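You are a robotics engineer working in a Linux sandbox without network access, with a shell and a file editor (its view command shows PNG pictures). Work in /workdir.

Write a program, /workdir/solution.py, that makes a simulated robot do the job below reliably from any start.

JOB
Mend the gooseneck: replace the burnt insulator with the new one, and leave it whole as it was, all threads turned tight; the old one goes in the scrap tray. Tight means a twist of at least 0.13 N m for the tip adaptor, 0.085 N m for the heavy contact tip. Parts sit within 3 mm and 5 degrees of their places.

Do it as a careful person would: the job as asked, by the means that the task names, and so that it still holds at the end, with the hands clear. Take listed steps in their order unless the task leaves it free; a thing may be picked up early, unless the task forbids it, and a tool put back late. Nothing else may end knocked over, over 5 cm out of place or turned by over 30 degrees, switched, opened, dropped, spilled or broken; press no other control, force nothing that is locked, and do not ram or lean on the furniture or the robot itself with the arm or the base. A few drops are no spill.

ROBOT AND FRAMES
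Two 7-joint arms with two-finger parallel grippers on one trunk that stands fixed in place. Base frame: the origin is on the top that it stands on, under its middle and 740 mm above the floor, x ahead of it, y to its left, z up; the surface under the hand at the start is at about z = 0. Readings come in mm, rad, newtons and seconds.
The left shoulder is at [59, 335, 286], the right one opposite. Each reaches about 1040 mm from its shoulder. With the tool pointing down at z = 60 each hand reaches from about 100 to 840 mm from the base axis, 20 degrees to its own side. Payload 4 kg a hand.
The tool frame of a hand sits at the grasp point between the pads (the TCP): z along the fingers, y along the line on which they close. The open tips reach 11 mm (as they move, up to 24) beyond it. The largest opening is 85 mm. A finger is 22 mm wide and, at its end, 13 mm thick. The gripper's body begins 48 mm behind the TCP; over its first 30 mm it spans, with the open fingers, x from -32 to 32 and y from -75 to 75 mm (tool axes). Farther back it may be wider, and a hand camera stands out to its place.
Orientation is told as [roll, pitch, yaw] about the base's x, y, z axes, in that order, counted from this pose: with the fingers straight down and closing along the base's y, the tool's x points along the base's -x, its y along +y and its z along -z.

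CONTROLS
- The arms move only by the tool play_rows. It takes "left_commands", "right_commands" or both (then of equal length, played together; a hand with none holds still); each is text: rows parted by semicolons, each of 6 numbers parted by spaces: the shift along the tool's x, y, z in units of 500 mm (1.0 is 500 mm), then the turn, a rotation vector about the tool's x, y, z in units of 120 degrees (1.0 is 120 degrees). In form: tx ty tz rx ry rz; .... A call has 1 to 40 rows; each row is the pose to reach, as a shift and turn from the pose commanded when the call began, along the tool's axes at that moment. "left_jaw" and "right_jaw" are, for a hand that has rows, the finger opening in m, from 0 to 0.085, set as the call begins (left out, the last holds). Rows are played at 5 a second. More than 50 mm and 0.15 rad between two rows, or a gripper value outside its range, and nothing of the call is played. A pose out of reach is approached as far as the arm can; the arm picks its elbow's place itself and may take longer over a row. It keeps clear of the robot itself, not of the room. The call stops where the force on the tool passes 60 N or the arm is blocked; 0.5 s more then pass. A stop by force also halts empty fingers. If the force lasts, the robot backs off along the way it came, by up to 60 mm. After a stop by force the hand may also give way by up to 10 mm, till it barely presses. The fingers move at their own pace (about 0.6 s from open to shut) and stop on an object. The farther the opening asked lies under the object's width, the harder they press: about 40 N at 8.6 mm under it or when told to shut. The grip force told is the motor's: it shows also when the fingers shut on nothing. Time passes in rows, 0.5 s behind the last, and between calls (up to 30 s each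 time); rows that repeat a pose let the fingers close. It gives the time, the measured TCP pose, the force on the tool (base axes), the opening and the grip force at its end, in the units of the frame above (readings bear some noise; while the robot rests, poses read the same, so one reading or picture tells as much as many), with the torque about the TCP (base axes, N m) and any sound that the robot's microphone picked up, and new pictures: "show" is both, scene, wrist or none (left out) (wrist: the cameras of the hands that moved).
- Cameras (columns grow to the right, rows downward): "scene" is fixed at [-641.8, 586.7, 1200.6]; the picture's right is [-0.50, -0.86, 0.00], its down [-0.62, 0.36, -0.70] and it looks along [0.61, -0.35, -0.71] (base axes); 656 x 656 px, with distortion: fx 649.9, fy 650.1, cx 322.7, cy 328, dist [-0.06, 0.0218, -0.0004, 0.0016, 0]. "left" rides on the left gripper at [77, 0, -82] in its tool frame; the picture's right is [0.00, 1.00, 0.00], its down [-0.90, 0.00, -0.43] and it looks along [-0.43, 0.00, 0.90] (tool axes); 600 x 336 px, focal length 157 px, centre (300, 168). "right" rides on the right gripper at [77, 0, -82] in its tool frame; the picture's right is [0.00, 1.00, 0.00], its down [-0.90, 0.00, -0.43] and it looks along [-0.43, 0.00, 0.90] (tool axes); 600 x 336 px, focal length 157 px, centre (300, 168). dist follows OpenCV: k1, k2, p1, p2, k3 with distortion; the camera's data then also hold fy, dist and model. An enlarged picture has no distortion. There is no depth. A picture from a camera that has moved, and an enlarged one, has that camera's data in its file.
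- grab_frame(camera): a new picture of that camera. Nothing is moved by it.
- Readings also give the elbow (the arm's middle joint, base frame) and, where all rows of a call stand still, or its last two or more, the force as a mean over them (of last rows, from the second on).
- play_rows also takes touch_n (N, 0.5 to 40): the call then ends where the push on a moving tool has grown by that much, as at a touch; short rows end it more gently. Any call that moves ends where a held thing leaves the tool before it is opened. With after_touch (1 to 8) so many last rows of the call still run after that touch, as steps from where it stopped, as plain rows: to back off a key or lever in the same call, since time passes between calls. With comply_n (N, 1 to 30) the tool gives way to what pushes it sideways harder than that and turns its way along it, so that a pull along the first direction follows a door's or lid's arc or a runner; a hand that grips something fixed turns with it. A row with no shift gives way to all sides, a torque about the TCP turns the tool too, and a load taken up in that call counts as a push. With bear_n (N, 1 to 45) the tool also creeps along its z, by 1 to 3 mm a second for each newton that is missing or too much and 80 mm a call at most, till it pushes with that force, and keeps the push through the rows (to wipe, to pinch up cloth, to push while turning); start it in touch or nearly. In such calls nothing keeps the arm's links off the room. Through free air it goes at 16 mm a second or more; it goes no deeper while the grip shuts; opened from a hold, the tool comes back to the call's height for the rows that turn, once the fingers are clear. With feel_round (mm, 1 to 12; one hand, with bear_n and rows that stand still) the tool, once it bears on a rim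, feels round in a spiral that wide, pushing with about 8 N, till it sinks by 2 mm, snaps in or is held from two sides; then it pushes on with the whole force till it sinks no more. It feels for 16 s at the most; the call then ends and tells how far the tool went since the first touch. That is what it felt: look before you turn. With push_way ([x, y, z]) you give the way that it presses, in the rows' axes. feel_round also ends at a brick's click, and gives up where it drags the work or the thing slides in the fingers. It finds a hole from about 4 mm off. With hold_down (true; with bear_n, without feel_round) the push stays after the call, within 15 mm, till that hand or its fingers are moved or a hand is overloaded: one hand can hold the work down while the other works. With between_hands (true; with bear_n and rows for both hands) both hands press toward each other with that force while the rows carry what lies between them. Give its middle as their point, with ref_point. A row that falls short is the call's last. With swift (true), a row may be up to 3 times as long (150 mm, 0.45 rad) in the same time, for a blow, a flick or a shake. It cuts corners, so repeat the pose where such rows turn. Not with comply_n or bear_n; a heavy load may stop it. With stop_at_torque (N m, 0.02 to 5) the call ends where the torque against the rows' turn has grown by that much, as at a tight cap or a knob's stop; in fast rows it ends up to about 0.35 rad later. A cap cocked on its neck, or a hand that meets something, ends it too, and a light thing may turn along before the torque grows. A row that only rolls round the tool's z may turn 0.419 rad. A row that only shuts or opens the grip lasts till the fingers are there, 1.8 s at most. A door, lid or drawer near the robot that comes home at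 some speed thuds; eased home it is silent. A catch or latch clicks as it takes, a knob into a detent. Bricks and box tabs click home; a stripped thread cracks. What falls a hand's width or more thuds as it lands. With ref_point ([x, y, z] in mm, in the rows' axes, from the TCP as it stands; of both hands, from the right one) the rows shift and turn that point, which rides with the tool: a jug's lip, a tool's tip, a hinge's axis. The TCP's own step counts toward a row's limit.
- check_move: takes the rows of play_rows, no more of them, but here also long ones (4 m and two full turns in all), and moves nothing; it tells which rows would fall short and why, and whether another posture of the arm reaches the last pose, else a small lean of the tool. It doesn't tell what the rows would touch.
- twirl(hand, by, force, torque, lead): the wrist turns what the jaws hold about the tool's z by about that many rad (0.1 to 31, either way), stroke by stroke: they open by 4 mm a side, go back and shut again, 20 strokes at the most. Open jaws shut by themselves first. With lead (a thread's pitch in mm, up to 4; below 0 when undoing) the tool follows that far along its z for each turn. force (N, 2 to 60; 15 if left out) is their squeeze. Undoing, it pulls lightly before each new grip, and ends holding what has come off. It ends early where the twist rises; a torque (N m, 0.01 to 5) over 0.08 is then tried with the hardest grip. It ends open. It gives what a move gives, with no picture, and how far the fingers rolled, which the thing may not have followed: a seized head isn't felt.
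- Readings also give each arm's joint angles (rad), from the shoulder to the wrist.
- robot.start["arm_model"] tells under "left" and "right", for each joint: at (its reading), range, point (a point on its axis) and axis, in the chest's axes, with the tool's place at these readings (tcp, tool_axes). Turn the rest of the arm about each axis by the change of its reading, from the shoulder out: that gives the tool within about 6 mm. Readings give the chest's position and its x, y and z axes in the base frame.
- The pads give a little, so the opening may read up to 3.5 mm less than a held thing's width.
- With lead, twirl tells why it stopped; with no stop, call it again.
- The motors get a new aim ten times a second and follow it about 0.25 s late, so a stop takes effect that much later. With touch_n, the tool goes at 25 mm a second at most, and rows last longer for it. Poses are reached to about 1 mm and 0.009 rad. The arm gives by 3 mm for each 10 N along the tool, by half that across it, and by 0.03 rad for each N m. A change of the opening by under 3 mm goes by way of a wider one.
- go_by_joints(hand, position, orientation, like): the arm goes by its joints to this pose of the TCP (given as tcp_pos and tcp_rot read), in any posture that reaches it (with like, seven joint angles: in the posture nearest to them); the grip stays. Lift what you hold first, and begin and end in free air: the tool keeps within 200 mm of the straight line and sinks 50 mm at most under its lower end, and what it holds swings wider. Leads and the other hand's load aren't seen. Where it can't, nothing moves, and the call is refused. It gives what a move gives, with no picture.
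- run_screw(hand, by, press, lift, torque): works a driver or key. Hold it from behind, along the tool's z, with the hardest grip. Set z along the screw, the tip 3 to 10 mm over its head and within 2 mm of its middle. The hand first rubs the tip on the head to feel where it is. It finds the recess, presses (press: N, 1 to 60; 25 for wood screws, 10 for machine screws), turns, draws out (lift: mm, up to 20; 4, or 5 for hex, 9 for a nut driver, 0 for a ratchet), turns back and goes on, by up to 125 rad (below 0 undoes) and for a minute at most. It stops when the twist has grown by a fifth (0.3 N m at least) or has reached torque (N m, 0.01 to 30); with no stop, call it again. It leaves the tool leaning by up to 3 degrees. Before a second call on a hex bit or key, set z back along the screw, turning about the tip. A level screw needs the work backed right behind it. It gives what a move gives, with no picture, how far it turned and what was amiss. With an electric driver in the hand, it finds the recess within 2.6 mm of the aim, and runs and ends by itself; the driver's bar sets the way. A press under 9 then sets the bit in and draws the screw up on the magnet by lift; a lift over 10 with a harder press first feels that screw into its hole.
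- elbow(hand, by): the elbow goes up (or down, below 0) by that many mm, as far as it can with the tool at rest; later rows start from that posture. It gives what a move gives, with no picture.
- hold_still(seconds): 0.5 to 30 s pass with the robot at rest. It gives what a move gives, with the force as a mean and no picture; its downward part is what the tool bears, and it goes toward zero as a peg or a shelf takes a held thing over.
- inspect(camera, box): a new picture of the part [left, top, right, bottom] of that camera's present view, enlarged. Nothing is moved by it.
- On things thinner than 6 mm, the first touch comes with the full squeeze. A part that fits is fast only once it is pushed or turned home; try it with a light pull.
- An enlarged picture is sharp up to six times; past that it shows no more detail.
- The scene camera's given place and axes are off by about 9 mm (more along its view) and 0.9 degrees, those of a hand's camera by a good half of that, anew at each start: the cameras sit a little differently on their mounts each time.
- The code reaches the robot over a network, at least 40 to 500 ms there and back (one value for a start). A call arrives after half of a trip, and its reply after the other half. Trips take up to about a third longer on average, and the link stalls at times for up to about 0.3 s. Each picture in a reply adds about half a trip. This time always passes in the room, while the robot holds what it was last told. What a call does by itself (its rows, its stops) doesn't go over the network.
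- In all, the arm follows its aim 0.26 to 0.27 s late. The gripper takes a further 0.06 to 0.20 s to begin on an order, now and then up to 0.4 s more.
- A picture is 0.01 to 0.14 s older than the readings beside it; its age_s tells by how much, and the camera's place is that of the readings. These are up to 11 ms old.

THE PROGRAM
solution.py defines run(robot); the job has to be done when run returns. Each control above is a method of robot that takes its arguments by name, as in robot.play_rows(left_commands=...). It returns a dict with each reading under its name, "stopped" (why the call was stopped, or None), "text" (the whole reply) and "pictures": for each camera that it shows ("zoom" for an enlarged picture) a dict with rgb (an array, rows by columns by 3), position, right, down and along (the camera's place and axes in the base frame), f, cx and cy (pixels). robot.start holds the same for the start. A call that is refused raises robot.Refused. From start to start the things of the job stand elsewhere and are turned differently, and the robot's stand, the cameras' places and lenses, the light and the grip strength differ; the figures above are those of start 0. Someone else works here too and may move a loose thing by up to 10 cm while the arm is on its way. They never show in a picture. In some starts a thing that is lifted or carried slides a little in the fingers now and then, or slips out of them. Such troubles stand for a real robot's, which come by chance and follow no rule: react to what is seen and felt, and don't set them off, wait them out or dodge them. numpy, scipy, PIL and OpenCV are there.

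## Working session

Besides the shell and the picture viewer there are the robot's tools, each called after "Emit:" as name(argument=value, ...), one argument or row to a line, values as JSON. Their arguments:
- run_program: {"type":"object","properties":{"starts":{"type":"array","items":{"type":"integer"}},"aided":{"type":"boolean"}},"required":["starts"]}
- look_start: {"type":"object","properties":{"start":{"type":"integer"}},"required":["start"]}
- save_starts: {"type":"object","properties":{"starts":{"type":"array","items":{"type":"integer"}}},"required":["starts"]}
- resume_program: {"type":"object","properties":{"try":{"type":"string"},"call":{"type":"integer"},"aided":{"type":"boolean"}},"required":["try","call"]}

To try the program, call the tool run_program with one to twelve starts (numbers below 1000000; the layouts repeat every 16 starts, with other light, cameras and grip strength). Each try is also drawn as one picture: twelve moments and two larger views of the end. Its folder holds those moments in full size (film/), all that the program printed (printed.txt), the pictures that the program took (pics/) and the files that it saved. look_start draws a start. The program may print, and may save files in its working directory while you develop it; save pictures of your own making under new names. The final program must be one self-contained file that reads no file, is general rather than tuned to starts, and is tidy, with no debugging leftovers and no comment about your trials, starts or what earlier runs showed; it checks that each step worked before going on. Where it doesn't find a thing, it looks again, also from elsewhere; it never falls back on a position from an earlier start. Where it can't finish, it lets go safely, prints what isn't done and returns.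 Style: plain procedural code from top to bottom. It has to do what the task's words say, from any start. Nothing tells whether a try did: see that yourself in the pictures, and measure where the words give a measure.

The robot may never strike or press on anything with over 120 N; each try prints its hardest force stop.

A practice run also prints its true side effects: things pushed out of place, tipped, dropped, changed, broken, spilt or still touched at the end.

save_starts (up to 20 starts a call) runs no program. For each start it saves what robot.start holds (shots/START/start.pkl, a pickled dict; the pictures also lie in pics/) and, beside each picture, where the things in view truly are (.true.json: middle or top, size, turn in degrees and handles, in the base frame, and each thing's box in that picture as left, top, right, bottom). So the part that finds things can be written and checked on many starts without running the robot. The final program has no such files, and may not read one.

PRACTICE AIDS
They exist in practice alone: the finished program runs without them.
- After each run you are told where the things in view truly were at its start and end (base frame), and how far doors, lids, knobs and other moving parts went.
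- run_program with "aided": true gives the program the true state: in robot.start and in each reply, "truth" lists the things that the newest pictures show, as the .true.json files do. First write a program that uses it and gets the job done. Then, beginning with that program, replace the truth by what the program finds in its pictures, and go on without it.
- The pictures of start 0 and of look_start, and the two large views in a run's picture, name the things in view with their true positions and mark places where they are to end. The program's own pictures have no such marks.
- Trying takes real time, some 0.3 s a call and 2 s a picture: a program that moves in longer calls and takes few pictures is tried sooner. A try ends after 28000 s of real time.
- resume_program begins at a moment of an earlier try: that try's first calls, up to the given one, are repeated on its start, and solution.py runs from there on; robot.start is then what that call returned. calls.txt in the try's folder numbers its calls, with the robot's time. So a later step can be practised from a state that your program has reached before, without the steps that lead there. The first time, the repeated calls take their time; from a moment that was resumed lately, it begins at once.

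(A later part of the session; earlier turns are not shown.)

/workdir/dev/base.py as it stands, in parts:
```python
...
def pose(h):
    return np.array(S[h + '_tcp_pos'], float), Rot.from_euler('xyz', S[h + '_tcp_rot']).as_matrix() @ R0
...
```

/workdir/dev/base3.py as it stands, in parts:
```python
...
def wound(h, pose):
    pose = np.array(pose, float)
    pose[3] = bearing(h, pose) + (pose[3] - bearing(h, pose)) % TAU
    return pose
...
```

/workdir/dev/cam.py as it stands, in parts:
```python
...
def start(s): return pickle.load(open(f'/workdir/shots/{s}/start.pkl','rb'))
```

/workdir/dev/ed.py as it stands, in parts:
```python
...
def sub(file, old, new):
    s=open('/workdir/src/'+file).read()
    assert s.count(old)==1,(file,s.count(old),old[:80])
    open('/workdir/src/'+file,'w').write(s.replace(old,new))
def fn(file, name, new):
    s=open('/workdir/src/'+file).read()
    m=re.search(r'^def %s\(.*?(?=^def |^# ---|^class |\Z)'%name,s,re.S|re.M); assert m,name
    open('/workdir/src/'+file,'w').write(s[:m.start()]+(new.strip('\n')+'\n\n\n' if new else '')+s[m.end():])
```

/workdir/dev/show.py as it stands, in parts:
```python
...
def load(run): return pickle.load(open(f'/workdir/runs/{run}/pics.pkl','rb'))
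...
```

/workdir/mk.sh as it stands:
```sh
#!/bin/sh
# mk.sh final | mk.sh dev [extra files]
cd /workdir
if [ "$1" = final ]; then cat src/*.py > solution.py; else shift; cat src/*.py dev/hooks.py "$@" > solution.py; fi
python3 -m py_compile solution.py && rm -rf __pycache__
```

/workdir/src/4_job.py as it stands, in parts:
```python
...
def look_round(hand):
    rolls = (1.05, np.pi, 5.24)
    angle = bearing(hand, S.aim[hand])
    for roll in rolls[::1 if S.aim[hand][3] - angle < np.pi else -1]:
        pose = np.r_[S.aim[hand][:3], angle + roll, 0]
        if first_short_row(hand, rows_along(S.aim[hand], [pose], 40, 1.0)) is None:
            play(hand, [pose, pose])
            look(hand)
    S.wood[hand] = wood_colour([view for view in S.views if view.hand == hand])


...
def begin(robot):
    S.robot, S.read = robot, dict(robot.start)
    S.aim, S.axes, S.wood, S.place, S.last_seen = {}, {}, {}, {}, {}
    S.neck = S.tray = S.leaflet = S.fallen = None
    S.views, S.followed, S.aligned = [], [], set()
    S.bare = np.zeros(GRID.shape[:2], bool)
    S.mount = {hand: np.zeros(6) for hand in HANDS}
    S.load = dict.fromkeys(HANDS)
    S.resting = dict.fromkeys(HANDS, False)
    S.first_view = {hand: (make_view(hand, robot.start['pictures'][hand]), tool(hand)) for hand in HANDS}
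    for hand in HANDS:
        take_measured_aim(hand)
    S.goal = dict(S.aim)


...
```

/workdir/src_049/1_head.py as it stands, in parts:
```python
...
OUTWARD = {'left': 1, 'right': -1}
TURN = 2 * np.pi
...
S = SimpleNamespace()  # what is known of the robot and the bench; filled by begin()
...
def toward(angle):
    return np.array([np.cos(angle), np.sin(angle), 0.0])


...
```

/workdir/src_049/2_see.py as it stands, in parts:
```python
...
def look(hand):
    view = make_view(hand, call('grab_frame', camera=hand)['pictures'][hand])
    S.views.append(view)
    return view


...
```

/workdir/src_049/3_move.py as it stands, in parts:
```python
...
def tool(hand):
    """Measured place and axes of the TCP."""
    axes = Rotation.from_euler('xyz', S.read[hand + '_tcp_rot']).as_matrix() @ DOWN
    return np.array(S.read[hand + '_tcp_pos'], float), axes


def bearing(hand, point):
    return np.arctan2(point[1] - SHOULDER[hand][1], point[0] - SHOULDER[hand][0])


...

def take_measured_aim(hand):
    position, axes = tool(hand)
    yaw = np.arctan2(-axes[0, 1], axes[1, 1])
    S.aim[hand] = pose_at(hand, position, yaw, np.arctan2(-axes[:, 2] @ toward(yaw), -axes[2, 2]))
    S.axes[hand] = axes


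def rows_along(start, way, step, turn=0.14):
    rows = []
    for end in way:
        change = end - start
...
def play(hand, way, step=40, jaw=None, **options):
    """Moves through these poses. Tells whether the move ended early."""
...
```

```bash
cd /workdir && python3 -c "
import pickle,numpy as np
np.set_printoptions(precision=2,suppress=True)
for k in list(range(16))+[119]:
    s=pickle.load(open('shots/%d/start.pkl'%k,'rb'))
    print(k,[ (np.array(s[h+'_tcp_pos']).round(), np.array(s[h+'_tcp_rot']), np.array(s[h+'_joint angles'])) for h in ('left','right')])
"; ls shots/119/pics
```

```text
0 [(array([360., 516., 417.]), array([0., 0., 0.]), array([-0.13,  0.09,  0.49,  1.42, -0.04,  1.64, -2.53])), (array([375.,  29., 462.]), array([0., 0., 0.]), array([ 0.88,  0.45,  0.07,  0.78, -0.03,  1.92,  2.31]))]
1 [(array([369., -73., 360.]), array([0., 0., 0.]), array([ 0.87,  0.48, -0.08,  1.06,  0.04,  1.6 ,  2.2 ])), (array([ 369., -560.,  382.]), array([0., 0., 0.]), array([-0.4 ,  0.17,  0.3 ,  1.44, -0.05,  1.54, -2.44]))]
2 [(array([376.,  -7., 454.]), array([0., 0., 0.]), array([ 0.69,  0.41, -0.23,  0.88,  0.1 ,  1.86,  2.26])), (array([ 375., -509.,  380.]), array([0., 0., 0.]), array([-0.03,  0.12,  0.57,  1.52, -0.06,  1.53, -2.54]))]
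3 [(array([310., 340., 440.]), array([0., 0., 0.]), array([-1.44, -0.3 , -0.92,  1.54, -0.25,  1.78, -2.65])), (array([373.,  49., 413.]), array([0., 0., 0.]), array([ 0.87,  0.45, -0.02,  0.94,  0.01,  1.76,  2.26]))]
4 [(array([460.,  -4., 360.]), array([-0., -0.,  0.]), array([ 0.61,  0.52, -0.16,  1.  ,  0.08,  1.63,  2.4 ])), (array([ 356., -498.,  424.]), array([ 0., -0.,  0.]), array([-0.15,  0.06,  0.4 ,  1.43, -0.02,  1.66, -2.59]))]
5 [(array([459., -31., 407.]), array([0., 0., 0.]), array([ 0.78,  0.59,  0.11,  0.72, -0.07,  1.83,  2.44])), (array([ 378., -500.,  389.]), array([0., 0., 0.]), array([-0.07,  0.11,  0.5 ,  1.49, -0.05,  1.55, -2.58]))]
6 [(array([372., -53., 462.]), array([0., 0., 0.]), array([ 0.89,  0.5 ,  0.02,  0.69, -0.01,  1.95,  2.26])), (array([ 366., -402.,  457.]), array([0., 0., 0.]), array([ 0.01,  0.01,  0.24,  1.37, -0.  ,  1.76, -2.9 ]))]
7 [(array([453., -79., 360.]), array([0., 0., 0.]), array([ 0.78,  0.66, -0.07,  0.75,  0.04,  1.73,  2.32])), (array([ 413., -472.,  392.]), array([0., 0., 0.]), array([ 0.26,  0.18,  0.81,  1.43, -0.13,  1.58, -2.6 ]))]
8 [(array([374., -37., 468.]), array([0., 0., 0.]), array([ 0.9 ,  0.47,  0.1 ,  0.72, -0.05,  1.95,  2.31])), (array([ 307., -448.,  467.]), array([0., 0., 0.]), array([-0.72, -0.07, -0.24,  1.41, -0.02,  1.8 , -2.66]))]
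9 [(array([460.,  -3., 360.]), array([0., 0., 0.]), array([ 0.58,  0.52, -0.22,  1.  ,  0.11,  1.63,  2.38])), (array([ 405., -478.,  416.]), array([ 0., -0.,  0.]), array([ 0.38,  0.2 ,  1.01,  1.37, -0.17,  1.66, -2.54]))]
10 [(array([306., 449., 414.]), array([0., 0., 0.]), array([-1.02, -0.1 , -0.49,  1.59, -0.04,  1.63, -2.62])), (array([369.,  72., 386.]), array([0., 0., 0.]), array([ 0.95,  0.48,  0.07,  0.97, -0.04,  1.69,  2.25]))]
11 [(array([370., -69., 389.]), array([0., 0., 0.]), array([ 0.92,  0.48,  0.01,  0.97, -0.01,  1.69,  2.24])), (array([ 354., -522.,  440.]), array([0., 0., 0.]), array([-0.1 ,  0.09,  0.55,  1.35, -0.05,  1.71, -2.5 ]))]
12 [(array([459., -32., 360.]), array([0., 0., 0.]), array([ 0.76,  0.56,  0.04,  0.92, -0.02,  1.66,  2.42])), (array([ 265., -267.,  468.]), array([0., 0., 0.]), array([ 1.25, -0.31,  0.59,  1.54,  0.18,  1.86,  2.5 ]))]
13 [(array([373., -51., 360.]), array([0., 0., 0.]), array([ 0.83,  0.44, -0.09,  1.12,  0.04,  1.58,  2.23])), (array([ 411., -560.,  382.]), array([0., 0., 0.]), array([-0.29,  0.26,  0.41,  1.34, -0.1 ,  1.57, -2.46]))]
14 [(array([460., -26., 360.]), array([-0.,  0.,  0.]), array([ 0.53,  0.59, -0.44,  0.92,  0.24,  1.67,  2.27])), (array([ 294., -457.,  429.]), array([0., 0., 0.]), array([-0.9 , -0.11, -0.34,  1.56, -0.04,  1.68, -2.58]))]
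15 [(array([342., 307., 409.]), array([0., 0., 0.]), array([ 1.77, -0.46,  1.07,  1.63,  0.41,  1.73,  2.46])), (array([460.,   9., 361.]), array([ 0., -0.,  0.]), array([ 0.69,  0.52, -0.03,  0.99,  0.01,  1.63,  2.43]))]
119 [(array([370., -70., 360.]), array([0., 0., 0.]), array([ 1.05,  0.47,  0.26,  1.08, -0.12,  1.61,  2.32])), (array([ 305., -344.,  468.]), array([0., 0., 0.]), array([ 1.41, -0.39,  0.88,  1.5 ,  0.31,  1.89,  2.67]))]
000_left.json
000_left.png
000_left.true.json
000_right.json
000_right.png
000_right.true.json
000_scene.json
000_scene.png
000_scene.true.json
```

View /workdir/shots/119/pics/000_scene.png

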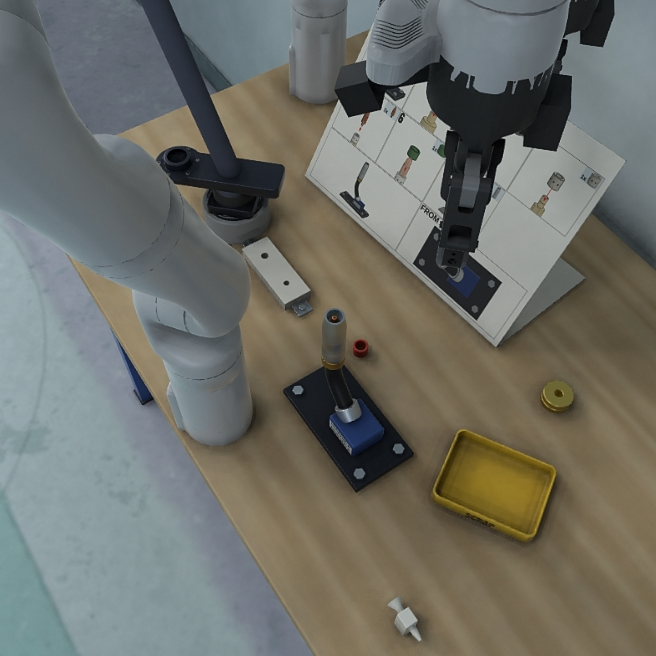

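```bash
cd /workdir && python3 -c "
import json
for k in (7,119):
    t=json.load(open('shots/%d/pics/000_scene.true.json'%k))
    print(k)
    for x in (t if isinstance(t,list) else t.get('things',t)): print('  ',x.get('name'),x.get('centre'),x.get('yaw'))
"
```

```text
7
   insulator [226.0, -198.0, 8.0] 55.0
   heavy contact tip [203.0, -285.0, 182.0] -45.0
   push-on nozzle [203.0, -285.0, 165.0] -45.0
   scrap None -15.0
   leaflet [306.0, 50.0, 133.0] -39.0
   grooved drive roll [493.0, -221.0, 10.0] -51.0
   inlet guide [337.0, -547.0, 20.0] -47.0
   scrap tray [420.0, -362.0, 13.0] -15.0
119
   insulator [226.0, -198.0, 8.0] 55.0
   heavy contact tip [203.0, -285.0, 182.0] -45.0
   push-on nozzle [203.0, -285.0, 165.0] -45.0
   scrap None -15.0
   leaflet [306.0, 50.0, 133.0] -39.0
   grooved drive roll [493.0, -221.0, 10.0] -51.0
```

Emit:
save_starts(
  starts=[200,201,202,203,204,205,206,207,208,209,210,211,212,213,214,215,216,217,218,219],
)

```text
shots/200: start.pkl, pics/000_scene.true.json, pics/000_right.true.json, pics/000_left.true.json
shots/201: start.pkl, pics/000_scene.true.json, pics/000_right.true.json, pics/000_left.true.json
shots/202: start.pkl, pics/000_scene.true.json, pics/000_right.true.json, pics/000_left.true.json
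shots/203: start.pkl, pics/000_scene.true.json, pics/000_right.true.json, pics/000_left.true.json
shots/204: start.pkl, pics/000_scene.true.json, pics/000_right.true.json, pics/000_left.true.json
shots/205: start.pkl, pics/000_scene.true.json, pics/000_right.true.json, pics/000_left.true.json
shots/206: start.pkl, pics/000_scene.true.json, pics/000_right.true.json, pics/000_left.true.json
shots/207: start.pkl, pics/000_scene.true.json, pics/000_right.true.json, pics/000_left.true.json
shots/208: start.pkl, pics/000_scene.true.json, pics/000_right.true.json, pics/000_left.true.json
shots/209: start.pkl, pics/000_scene.true.json, pics/000_right.true.json, pics/000_left.true.json
shots/210: start.pkl, pics/000_scene.true.json, pics/000_right.true.json, pics/000_left.true.json
shots/211: start.pkl, pics/000_scene.true.json, pics/000_right.true.json, pics/000_left.true.json
shots/212: start.pkl, pics/000_scene.true.json, pics/000_right.true.json, pics/000_left.true.json
shots/213: start.pkl, pics/000_scene.true.json, pics/000_right.true.json, pics/000_left.true.json
shots/214: start.pkl, pics/000_scene.true.json, pics/000_right.true.json, pics/000_left.true.json
shots/215: start.pkl, pics/000_scene.true.json, pics/000_right.true.json, pics/000_left.true.json
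shots/216: start.pkl, pics/000_scene.true.json, pics/000_right.true.json, pics/000_left.true.json
shots/217: start.pkl, pics/000_scene.true.json, pics/000_right.true.json, pics/000_left.true.json
shots/218: start.pkl, pics/000_scene.true.json, pics/000_right.true.json, pics/000_left.true.json
shots/219: start.pkl, pics/000_scene.true.json, pics/000_right.true.json, pics/000_left.true.json
```

```bash
cd /workdir && python3 -c "
import pickle,numpy as np
np.set_printoptions(precision=2,suppress=True,linewidth=200)
SH={'left':np.array([60,330]),'right':np.array([60,-330])}
for k in range(200,220):
    s=pickle.load(open('shots/%d/start.pkl'%k,'rb'))
    out=[]
    for h,o in (('left',1),('right',-1)):
        p=np.array(s[h+'_tcp_pos']); j=np.array(s[h+'_joint angles']); b=np.arctan2(*(p[:2]-SH[h])[::-1])
        out.append('%s %s roll %.2f j7roll %.2f'%(p.round(),j[[0,1,2,4,5]],(-b)%(2*np.pi),np.pi-o*j[6]))
    print(k,k%16,*out)
"
```

```text
200 8 [373. -51. 360.] [ 0.87  0.44 -0.01  0.01  1.58] roll 0.88 j7roll 0.88 [ 336. -519.  419.] [-0.4   0.04  0.22 -0.01  1.64] roll 0.60 j7roll 0.62
201 9 [369. -74. 389.] [ 0.9   0.49 -0.03  0.01  1.7 ] roll 0.92 j7roll 0.92 [ 318. -440.  455.] [-0.66 -0.06 -0.22 -0.01  1.76] roll 0.40 j7roll 0.43
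202 10 [376. 520. 430.] [ 0.02  0.14  0.69 -0.09  1.69] roll 5.74 j7roll 5.63 [375.  29. 390.] [ 0.87  0.4   0.03 -0.01  1.65] roll 5.43 j7roll 5.45
203 11 [369. -73. 360.] [ 0.96  0.48  0.1  -0.04  1.6 ] roll 0.92 j7roll 0.88 [ 302. -451.  476.] [-0.47 -0.08  0.    0.    1.83] roll 0.46 j7roll 0.47
204 12 [375. -32. 453.] [ 0.74  0.46 -0.24  0.11  1.89] roll 0.86 j7roll 0.92 [ 313. -337.  423.] [ 1.76 -0.6   0.89  0.48  1.88] roll 0.03 j7roll 5.47
205 13 [370. -66. 426.] [ 0.85  0.5  -0.12  0.06  1.82] roll 0.91 j7roll 0.94 [ 296. -352.  466.] [-1.3  -0.26 -0.8  -0.19  1.85] roll 0.09 j7roll 0.46
206 14 [454. -71. 395.] [ 0.81  0.67  0.07 -0.05  1.86] roll 0.79 j7roll 0.77 [ 366. -560.  411.] [-0.1   0.18  0.69 -0.11  1.64] roll 0.65 j7roll 0.78
207 15 [243. 287. 478.] [ 1.2  -0.37  0.51  0.19  1.92] roll 0.23 j7roll 0.65 [456.  58. 384.] [ 0.77  0.63 -0.01  0.01  1.78] roll 5.51 j7roll 5.51
208 0 [376. 440. 399.] [ 0.02  0.04  0.38 -0.01  1.58] roll 5.95 j7roll 5.93 [459.  27. 360.] [ 0.72  0.56 -0.02  0.01  1.66] roll 5.55 j7roll 5.55
209 1 [460. -14. 360.] [ 0.61  0.54 -0.19  0.1   1.64] roll 0.71 j7roll 0.77 [ 364. -403.  417.] [-0.24  0.    0.    0.    1.64] roll 0.24 j7roll 0.24
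210 2 [370. -71. 360.] [ 0.99  0.47  0.15 -0.07  1.6 ] roll 0.91 j7roll 0.86 [ 386. -494.  390.] [ 0.04  0.12  0.59 -0.07  1.56] roll 0.47 j7roll 0.55
211 3 [406. 501. 386.] [-0.17  0.17  0.36 -0.06  1.56] roll 5.82 j7roll 5.75 [372.  54. 360.] [ 0.97  0.44  0.15 -0.06  1.58] roll 5.40 j7roll 5.45
212 4 [458. -45. 414.] [ 0.72  0.63 -0.08  0.05  1.89] roll 0.76 j7roll 0.78 [ 433. -470.  412.] [ 0.38  0.28  1.05 -0.24  1.68] roll 0.36 j7roll 0.62
213 5 [460. -11. 360.] [ 0.79  0.53  0.17 -0.09  1.64] roll 0.71 j7roll 0.65 [ 322. -438.  449.] [-0.64 -0.06 -0.22 -0.01  1.74] roll 0.39 j7roll 0.41
214 6 [460.  -6. 360.] [ 0.53  0.54 -0.33  0.17  1.64] roll 0.70 j7roll 0.81 [ 312. -445.  394.] [-1.72 -0.17 -1.04 -0.15  1.58] roll 0.43 j7roll 0.68
215 7 [458. -49. 360.] [ 0.42  0.73 -0.93  0.57  1.77] roll 0.76 j7roll 1.07 [ 303. -451.  477.] [-0.46 -0.08  0.    0.    1.83] roll 0.46 j7roll 0.47
216 8 [458. -41. 384.] [ 0.64  0.61 -0.28  0.16  1.76] roll 0.75 j7roll 0.84 [ 353. -413.  454.] [-0.25 -0.01  0.03  0.    1.75] roll 0.27 j7roll 0.28
217 9 [458. -41. 430.] [ 0.76  0.64  0.05 -0.04  1.95] roll 0.75 j7roll 0.73 [ 433. -479.  401.] [ 0.33  0.28  1.   -0.23  1.64] roll 0.38 j7roll 0.63
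218 10 [413. 483. 386.] [ 0.03  0.17  0.56 -0.09  1.56] roll 5.87 j7roll 5.77 [372.  52. 360.] [ 0.9   0.44  0.04 -0.02  1.58] roll 5.40 j7roll 5.41
219 11 [453. -76. 360.] [ 0.79  0.65 -0.02  0.01  1.73] roll 0.80 j7roll 0.80 [ 330. -431.  431.] [-0.54 -0.05 -0.16 -0.01  1.68] roll 0.36 j7roll 0.38
```

```bash
cd /workdir && python3 - <<'E'
exec(open('dev/ed.py').read())
fn('3_move.py','take_measured_aim','''
def take_measured_aim(hand):
    """Sets the aim to the measured pose. Near the ends of its range, the wrist tells how the yaw is wound."""
    position, axes = tool(hand)
    yaw = np.arctan2(-axes[0, 1], axes[1, 1])
    pitch = np.arctan2(-axes[:, 2] @ toward(yaw), -axes[2, 2])
    least = bearing(hand, position) - 0.3 * OUTWARD[hand] * S.read[hand + '_joint angles'][6]
    S.aim[hand] = np.r_[position, least + (yaw - least) % TURN, pitch]
    S.axes[hand] = axes
''')
sub('4_job.py','''            play(hand, [pose, pose])
            look(hand)
''','''            play(hand, [pose, pose])
        look(hand)
''')
E
cat > dev/begin.py <<'E'

_to = take_off
def take_off(name):
    print('worker', S.worker, 'neck', S.neck, 'window', np.degrees(np.array(S.window) - bearing(S.worker, S.neck)).round(), 'tray', S.tray, 'leaflet', S.leaflet is not None, 'new', S.place.get('new insulator'), 't', S.read['time_s'])
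    raise SystemExit
E
./mk.sh dev dev/begin.py; awk 'length>110' src/*.py
```

```text
(no output)
```

Emit:
run_program(
  starts=[119,204,205,207,214,215,209,212],
  aided=true,
)

```text
start 119: the program ran to its end; ended at 87 s after 49 calls; force stops 0; side effects: none; picture: runs/052_start119/film.png
truly, at the start (base frame, mm): insulator middle [226.0, -198.0, 8.0], turned 55.0 degrees; heavy contact tip middle [203.0, -285.0, 182.0], turned -45.0 degrees; push-on nozzle middle [203.0, -285.0, 165.0], turned -45.0 degrees; scrap top [420.0, -362.0, 4.0], turned -15.0 degrees; leaflet middle [306.0, 50.0, 133.0], turned -39.0 degrees; grooved drive roll middle [493.0, -221.0, 10.0], turned -51.0 degrees
truly, at the end (base frame, mm): insulator middle [226.0, -198.0, 8.0], turned 55.0 degrees; spatter guard middle [203.0, -285.0, 178.0], turned -45.0 degrees; heavy contact tip middle [203.0, -285.0, 182.0], turned -45.0 degrees; push-on nozzle middle [203.0, -285.0, 165.0], turned -45.0 degrees; scrap top [420.0, -362.0, 4.0], turned -15.0 degrees; scrap tray middle [420.0, -362.0, 13.0], turned -15.0 degrees; inlet guide middle [337.0, -547.0, 20.0], turned -47.0 degrees; grooved drive roll middle [493.0, -221.0, 10.0], turned -51.0 degrees; leaflet middle [306.0, 50.0, 133.0], turned -39.0 degrees
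worker left neck [ 202.97 -284.64    5.52] window [129. 341.] tray [ 420.  -365.     2.8] leaflet True new [ 225. -200.    0.    0.    0.] t 80.8

start 204: the program ran to its end; ended at 58 s after 48 calls; force stops 0; side effects: none; picture: runs/052_start204/film.png
truly, at the start (base frame, mm): insulator middle [308.0, -80.0, 8.0], turned 30.0 degrees; heavy contact tip middle [158.0, -155.0, 182.0], turned 90.0 degrees; push-on nozzle middle [158.0, -155.0, 165.0], turned 90.0 degrees; scrap top [51.0, 172.0, 4.0], turned 110.0 degrees
truly, at the end (base frame, mm): insulator middle [308.0, -80.0, 8.0], turned 30.0 degrees; spatter guard middle [158.0, -155.0, 178.0], turned 90.0 degrees; heavy contact tip middle [158.0, -155.0, 182.0], turned 90.0 degrees; push-on nozzle middle [158.0, -155.0, 165.0], turned 90.0 degrees; scrap top [51.0, 172.0, 4.0], turned 110.0 degrees; leaflet middle [-114.0, -338.0, 133.0], turned 91.0 degrees; inlet guide middle [248.0, 125.0, 20.0], turned 88.0 degrees; grooved drive roll middle [-92.0, 5.0, 10.0], turned 84.0 degrees; scrap tray middle [51.0, 172.0, 13.0], turned 110.0 degrees
worker left neck [ 157.41 -155.45    1.57] window [ 20. 341.] tray [ 50.  170.    1.9] leaflet True new [310. -80.   0.   0.   0.] t 55.9

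start 205: the program ran to its end; ended at 60 s after 48 calls; force stops 0; side effects: none; picture: runs/052_start205/film.png
truly, at the start (base frame, mm): insulator middle [241.0, -220.0, 8.0], turned 135.0 degrees; heavy contact tip middle [203.0, -285.0, 182.0], turned -45.0 degrees; push-on nozzle middle [203.0, -285.0, 165.0], turned -45.0 degrees; scrap top [424.0, -359.0, 4.0], turned -40.0 degrees; leaflet middle [251.0, 27.0, 133.0], turned -42.0 degrees
truly, at the end (base frame, mm): insulator middle [241.0, -220.0, 8.0], turned 135.0 degrees; spatter guard middle [203.0, -285.0, 178.0], turned -45.0 degrees; heavy contact tip middle [203.0, -285.0, 182.0], turned -45.0 degrees; push-on nozzle middle [203.0, -285.0, 165.0], turned -45.0 degrees; scrap top [424.0, -359.0, 4.0], turned -40.0 degrees; scrap tray middle [424.0, -359.0, 13.0], turned -40.0 degrees; leaflet middle [251.0, 27.0, 133.0], turned -42.0 degrees; inlet guide middle [337.0, -547.0, 20.0], turned -47.0 degrees; grooved drive roll middle [493.0, -221.0, 10.0], turned -51.0 degrees
worker left neck [ 202.54 -285.39    5.52] window [129. 341.] tray [ 425.  -360.     2.4] leaflet True new [ 240. -220.    0.    0.    0.] t 57.4

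start 207: the program ran to its end; ended at 69 s after 49 calls; force stops 0; side effects: none; picture: runs/052_start207/film.png
truly, at the start (base frame, mm): insulator middle [195.0, 49.0, 8.0], turned 13.0 degrees; heavy contact tip middle [92.0, 105.0, 182.0], turned -90.0 degrees; push-on nozzle middle [92.0, 105.0, 165.0], turned -90.0 degrees; scrap top [100.0, -129.0, 4.0], turned 97.0 degrees; grooved drive roll middle [342.0, -55.0, 10.0], turned -96.0 degrees; leaflet middle [290.0, 414.0, 133.0], turned -90.0 degrees
truly, at the end (base frame, mm): insulator middle [195.0, 49.0, 8.0], turned 13.0 degrees; spatter guard middle [92.0, 105.0, 178.0], turned -90.0 degrees; heavy contact tip middle [92.0, 105.0, 182.0], turned -90.0 degrees; push-on nozzle middle [92.0, 105.0, 165.0], turned -90.0 degrees; scrap top [100.0, -129.0, 4.0], turned 97.0 degrees; scrap tray middle [100.0, -129.0, 13.0], turned 97.0 degrees; inlet guide middle [2.0, -175.0, 20.0], turned -92.0 degrees; grooved drive roll middle [342.0, -55.0, 10.0], turned -96.0 degrees; leaflet middle [290.0, 414.0, 133.0], turned -90.0 degrees
worker right neck [ 92.5  104.85   4.72] window [ 20. 341.] tray [ 100.  -135.     1.7] leaflet True new [195.  50.   0.   0.   0.] t 65.8

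start 214: the program ran to its end; ended at 60 s after 48 calls; force stops 0; side effects: none; picture: runs/052_start214/film.png
truly, at the start (base frame, mm): insulator middle [28.0, -184.0, 8.0], turned -139.0 degrees; heavy contact tip middle [108.0, -205.0, 182.0], turned 90.0 degrees; push-on nozzle middle [108.0, -205.0, 165.0], turned 90.0 degrees; scrap top [86.0, 143.0, 4.0], turned 86.0 degrees; inlet guide middle [198.0, 75.0, 20.0], turned 88.0 degrees
truly, at the end (base frame, mm): insulator middle [28.0, -184.0, 8.0], turned -139.0 degrees; spatter guard middle [108.0, -205.0, 178.0], turned 90.0 degrees; heavy contact tip middle [108.0, -205.0, 182.0], turned 90.0 degrees; push-on nozzle middle [108.0, -205.0, 165.0], turned 90.0 degrees; scrap top [86.0, 143.0, 4.0], turned 86.0 degrees; leaflet middle [-146.0, -405.0, 133.0], turned 95.0 degrees; inlet guide middle [198.0, 75.0, 20.0], turned 88.0 degrees; grooved drive roll middle [-142.0, -45.0, 10.0], turned 84.0 degrees; scrap tray middle [86.0, 143.0, 13.0], turned 86.0 degrees
worker left neck [ 108.6  -204.68    1.58] window [222. 341.] tray [ 85.  145.    1.5] leaflet True new [  25. -185.    0.    0.    0.] t 57.7

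start 215: the program ran to its end; ended at 56 s after 48 calls; force stops 0; side effects: none; picture: runs/052_start215/film.png
truly, at the start (base frame, mm): insulator middle [226.0, -198.0, 8.0], turned 55.0 degrees; push-on nozzle middle [203.0, -285.0, 165.0], turned -45.0 degrees; scrap top [420.0, -362.0, 4.0], turned -15.0 degrees; leaflet middle [306.0, 50.0, 133.0], turned -39.0 degrees; grooved drive roll middle [493.0, -221.0, 10.0], turned -51.0 degrees
truly, at the end (base frame, mm): insulator middle [226.0, -198.0, 8.0], turned 55.0 degrees; spatter guard middle [203.0, -285.0, 178.0], turned -45.0 degrees; heavy contact tip middle [203.0, -285.0, 182.0], turned -45.0 degrees; push-on nozzle middle [203.0, -285.0, 165.0], turned -45.0 degrees; scrap top [420.0, -362.0, 4.0], turned -15.0 degrees; scrap tray middle [420.0, -362.0, 13.0], turned -15.0 degrees; inlet guide middle [337.0, -547.0, 20.0], turned -47.0 degrees; grooved drive roll middle [493.0, -221.0, 10.0], turned -51.0 degrees; leaflet middle [306.0, 50.0, 133.0], turned -39.0 degrees
worker left neck [ 202.89 -285.52    5.53] window [129. 341.] tray [ 425.  -365.     2.9] leaflet True new [ 225. -200.    0.    0.    0.] t 54.3

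start 209: the program ran to its end; ended at 74 s after 48 calls; force stops 0; side effects: none; picture: runs/052_start209/film.png
truly, at the start (base frame, mm): insulator middle [190.0, -135.0, 8.0], turned 34.0 degrees; heavy contact tip middle [108.0, -205.0, 182.0], turned 90.0 degrees; push-on nozzle middle [108.0, -205.0, 165.0], turned 90.0 degrees; scrap top [72.0, 135.0, 4.0], turned 103.0 degrees; inlet guide middle [198.0, 75.0, 20.0], turned 88.0 degrees
truly, at the end (base frame, mm): insulator middle [190.0, -135.0, 8.0], turned 34.0 degrees; spatter guard middle [108.0, -205.0, 178.0], turned 90.0 degrees; heavy contact tip middle [108.0, -205.0, 182.0], turned 90.0 degrees; push-on nozzle middle [108.0, -205.0, 165.0], turned 90.0 degrees; scrap top [72.0, 135.0, 4.0], turned 103.0 degrees; leaflet middle [-134.0, -446.0, 133.0], turned 91.0 degrees; inlet guide middle [198.0, 75.0, 20.0], turned 88.0 degrees; grooved drive roll middle [-142.0, -45.0, 10.0], turned 84.0 degrees; scrap tray middle [72.0, 135.0, 13.0], turned 103.0 degrees
worker left neck [ 107.89 -205.44    1.57] window [222. 341.] tray [ 70.  135.    1.9] leaflet True new [ 190. -140.    0.    0.    0.] t 69.1

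start 212: the program ran to its end; ended at 61 s after 48 calls; force stops 0; side effects: none; picture: runs/052_start212/film.png
truly, at the start (base frame, mm): insulator middle [203.0, -194.0, 8.0], turned 160.0 degrees; push-on nozzle middle [203.0, -285.0, 165.0], turned -45.0 degrees; scrap top [442.0, -482.0, 4.0], turned -56.0 degrees; leaflet middle [319.0, -28.0, 133.0], turned -41.0 degrees; scrap tray middle [442.0, -482.0, 13.0], turned -56.0 degrees; inlet guide middle [337.0, -547.0, 20.0], turned -47.0 degrees; grooved drive roll middle [493.0, -221.0, 10.0], turned -51.0 degrees
truly, at the end (base frame, mm): insulator middle [203.0, -194.0, 8.0], turned 160.0 degrees; spatter guard middle [203.0, -285.0, 178.0], turned -45.0 degrees; heavy contact tip middle [203.0, -285.0, 182.0], turned -45.0 degrees; push-on nozzle middle [203.0, -285.0, 165.0], turned -45.0 degrees; scrap top [442.0, -482.0, 4.0], turned -56.0 degrees; leaflet middle [319.0, -28.0, 133.0], turned -41.0 degrees; inlet guide middle [337.0, -547.0, 20.0], turned -47.0 degrees; grooved drive roll middle [493.0, -221.0, 10.0], turned -51.0 degrees; scrap tray middle [442.0, -482.0, 13.0], turned -56.0 degrees
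worker left neck [ 203.84 -284.5     5.52] window [129. 341.] tray [ 445.  -480.     2.2] leaflet True new [ 205. -195.    0.    0.    0.] t 58.6
```

```bash
cd /workdir && ./mk.sh dev && cat runs/049_start113/printed.txt runs/049_start122/printed.txt runs/049_start117/printed.txt
```

```text
Setback: the head is no longer in the fingers
The gooseneck is mended.
Setback: the head is no longer in the fingers
Setback: the head is not where it was put
The gooseneck is mended.
Setback: the fingers do not get round the guard
The gooseneck is mended.
```

Emit:
run_program(
  starts=[113,122,117,119,204,214],
  aided=true,
)

```text
start 113: the program ran to its end; ended at 912 s after 501 calls; force stops 0; side effects: none; picture: runs/053_start113/film.png
truly, at the start (base frame, mm): insulator middle [190.0, -135.0, 8.0], turned 34.0 degrees; heavy contact tip middle [108.0, -205.0, 182.0], turned 90.0 degrees; push-on nozzle middle [108.0, -205.0, 165.0], turned 90.0 degrees; scrap top [72.0, 135.0, 4.0], turned 103.0 degrees
truly, at the end (base frame, mm): insulator middle [108.0, -205.0, 133.0], turned 42.0 degrees; gas diffuser middle [108.0, -205.0, 162.0], turned 33.0 degrees; spatter guard middle [108.0, -206.0, 178.0], turned 88.0 degrees; tip adaptor middle [108.0, -205.0, 150.0], turned 34.0 degrees; heavy contact tip middle [108.0, -205.0, 182.0], turned 7.0 degrees; push-on nozzle middle [108.0, -205.0, 165.0], turned 86.0 degrees; burnt insulator middle [68.0, 133.0, 12.0], turned 48.0 degrees; scrap top [72.0, 135.0, 4.0], turned 103.0 degrees; scrap tray middle [72.0, 135.0, 13.0], turned 103.0 degrees; inlet guide middle [198.0, 75.0, 20.0], turned 88.0 degrees
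Setback: the head is no longer in the fingers
Setback: the head slipped out of the fingers
The gooseneck is mended.

start 122: the program ran to its end; ended at 621 s after 272 calls; force stops 0; side effects: none; picture: runs/053_start122/film.png
truly, at the start (base frame, mm): insulator middle [31.0, 159.0, 8.0], turned -153.0 degrees; heavy contact tip middle [210.0, 292.0, 182.0], turned -135.0 degrees; push-on nozzle middle [210.0, 292.0, 165.0], turned -135.0 degrees; scrap top [142.0, 45.0, 4.0], turned -135.0 degrees; leaflet middle [555.0, 228.0, 133.0], turned -142.0 degrees; grooved drive roll middle [274.0, 2.0, 10.0], turned -141.0 degrees
truly, at the end (base frame, mm): spatter guard middle [210.0, 291.0, 178.0], turned -65.0 degrees; heavy contact tip middle [210.0, 292.0, 182.0], turned 177.0 degrees; push-on nozzle middle [210.0, 292.0, 165.0], turned -95.0 degrees; burnt insulator middle [143.0, 40.0, 12.0], turned -134.0 degrees; scrap top [142.0, 45.0, 4.0], turned -135.0 degrees
The gooseneck is mended.

start 117: the program ran to its end; ended at 518 s after 291 calls; force stops 0; side effects: none; picture: runs/053_start117/film.png
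truly, at the start (base frame, mm): insulator middle [306.0, -204.0, 8.0], turned -3.0 degrees; heavy contact tip middle [203.0, -285.0, 182.0], turned -45.0 degrees; push-on nozzle middle [203.0, -285.0, 165.0], turned -45.0 degrees; scrap top [518.0, -395.0, 4.0], turned -16.0 degrees; leaflet middle [371.0, 20.0, 133.0], turned -40.0 degrees; inlet guide middle [337.0, -547.0, 20.0], turned -47.0 degrees; scrap tray middle [518.0, -395.0, 13.0], turned -16.0 degrees; grooved drive roll middle [493.0, -221.0, 10.0], turned -51.0 degrees
truly, at the end (base frame, mm): spatter guard middle [203.0, -285.0, 178.0], turned -165.0 degrees; heavy contact tip middle [203.0, -285.0, 182.0], turned -95.0 degrees; push-on nozzle middle [203.0, -285.0, 165.0], turned -45.0 degrees; burnt insulator middle [525.0, -401.0, 12.0], turned -146.0 degrees; scrap top [518.0, -395.0, 4.0], turned -16.0 degrees; leaflet middle [371.0, 20.0, 133.0], turned -40.0 degrees
The gooseneck is mended.

start 119: the program ran to its end; ended at 641 s after 284 calls; force stops 0; side effects: none; picture: runs/053_start119/film.png
truly, at the start (base frame, mm): insulator middle [226.0, -198.0, 8.0], turned 55.0 degrees; heavy contact tip middle [203.0, -285.0, 182.0], turned -45.0 degrees; push-on nozzle middle [203.0, -285.0, 165.0], turned -45.0 degrees; scrap top [420.0, -362.0, 4.0], turned -15.0 degrees; leaflet middle [306.0, 50.0, 133.0], turned -39.0 degrees; grooved drive roll middle [493.0, -221.0, 10.0], turned -51.0 degrees
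truly, at the end (base frame, mm): spatter guard middle [202.0, -284.0, 178.0], turned -36.0 degrees; heavy contact tip middle [203.0, -285.0, 182.0], turned -91.0 degrees; push-on nozzle middle [203.0, -285.0, 165.0], turned -66.0 degrees; burnt insulator middle [420.0, -367.0, 12.0], turned 9.0 degrees; scrap top [420.0, -362.0, 4.0], turned -15.0 degrees; leaflet middle [306.0, 50.0, 133.0], turned -39.0 degrees
The gooseneck is mended.

start 204: the program ran to its end; ended at 563 s after 304 calls; force stops 0; side effects: none; picture: runs/053_start204/film.png
truly, at the start (base frame, mm): insulator middle [308.0, -80.0, 8.0], turned 30.0 degrees; heavy contact tip middle [158.0, -155.0, 182.0], turned 90.0 degrees; push-on nozzle middle [158.0, -155.0, 165.0], turned 90.0 degrees; scrap top [51.0, 172.0, 4.0], turned 110.0 degrees
truly, at the end (base frame, mm): spatter guard middle [157.0, -155.0, 178.0], turned 89.0 degrees; heavy contact tip middle [158.0, -155.0, 182.0], turned 60.0 degrees; push-on nozzle middle [158.0, -155.0, 165.0], turned 89.0 degrees; burnt insulator middle [55.0, 174.0, 12.0], turned 34.0 degrees; scrap top [51.0, 172.0, 4.0], turned 110.0 degrees; inlet guide middle [248.0, 125.0, 20.0], turned 88.0 degrees; scrap tray middle [51.0, 172.0, 13.0], turned 110.0 degrees
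Setback: the head does not go on
The gooseneck is mended.

start 214: the program ran to its end; ended at 585 s after 374 calls; force stops 0; side effects: none; picture: runs/053_start214/film.png
truly, at the start (base frame, mm): insulator middle [28.0, -184.0, 8.0], turned -139.0 degrees; heavy contact tip middle [108.0, -205.0, 182.0], turned 90.0 degrees; push-on nozzle middle [108.0, -205.0, 165.0], turned 90.0 degrees; scrap top [86.0, 143.0, 4.0], turned 86.0 degrees; inlet guide middle [198.0, 75.0, 20.0], turned 88.0 degrees
truly, at the end (base frame, mm): spatter guard middle [108.0, -205.0, 178.0], turned 117.0 degrees; heavy contact tip middle [108.0, -205.0, 182.0], turned 99.0 degrees; push-on nozzle middle [108.0, -205.0, 165.0], turned 90.0 degrees; burnt insulator middle [82.0, 147.0, 12.0], turned 32.0 degrees; scrap top [86.0, 143.0, 4.0], turned 86.0 degrees; inlet guide middle [198.0, 75.0, 20.0], turned 88.0 degrees; scrap tray middle [86.0, 143.0, 13.0], turned 86.0 degrees
The gooseneck is mended.
```

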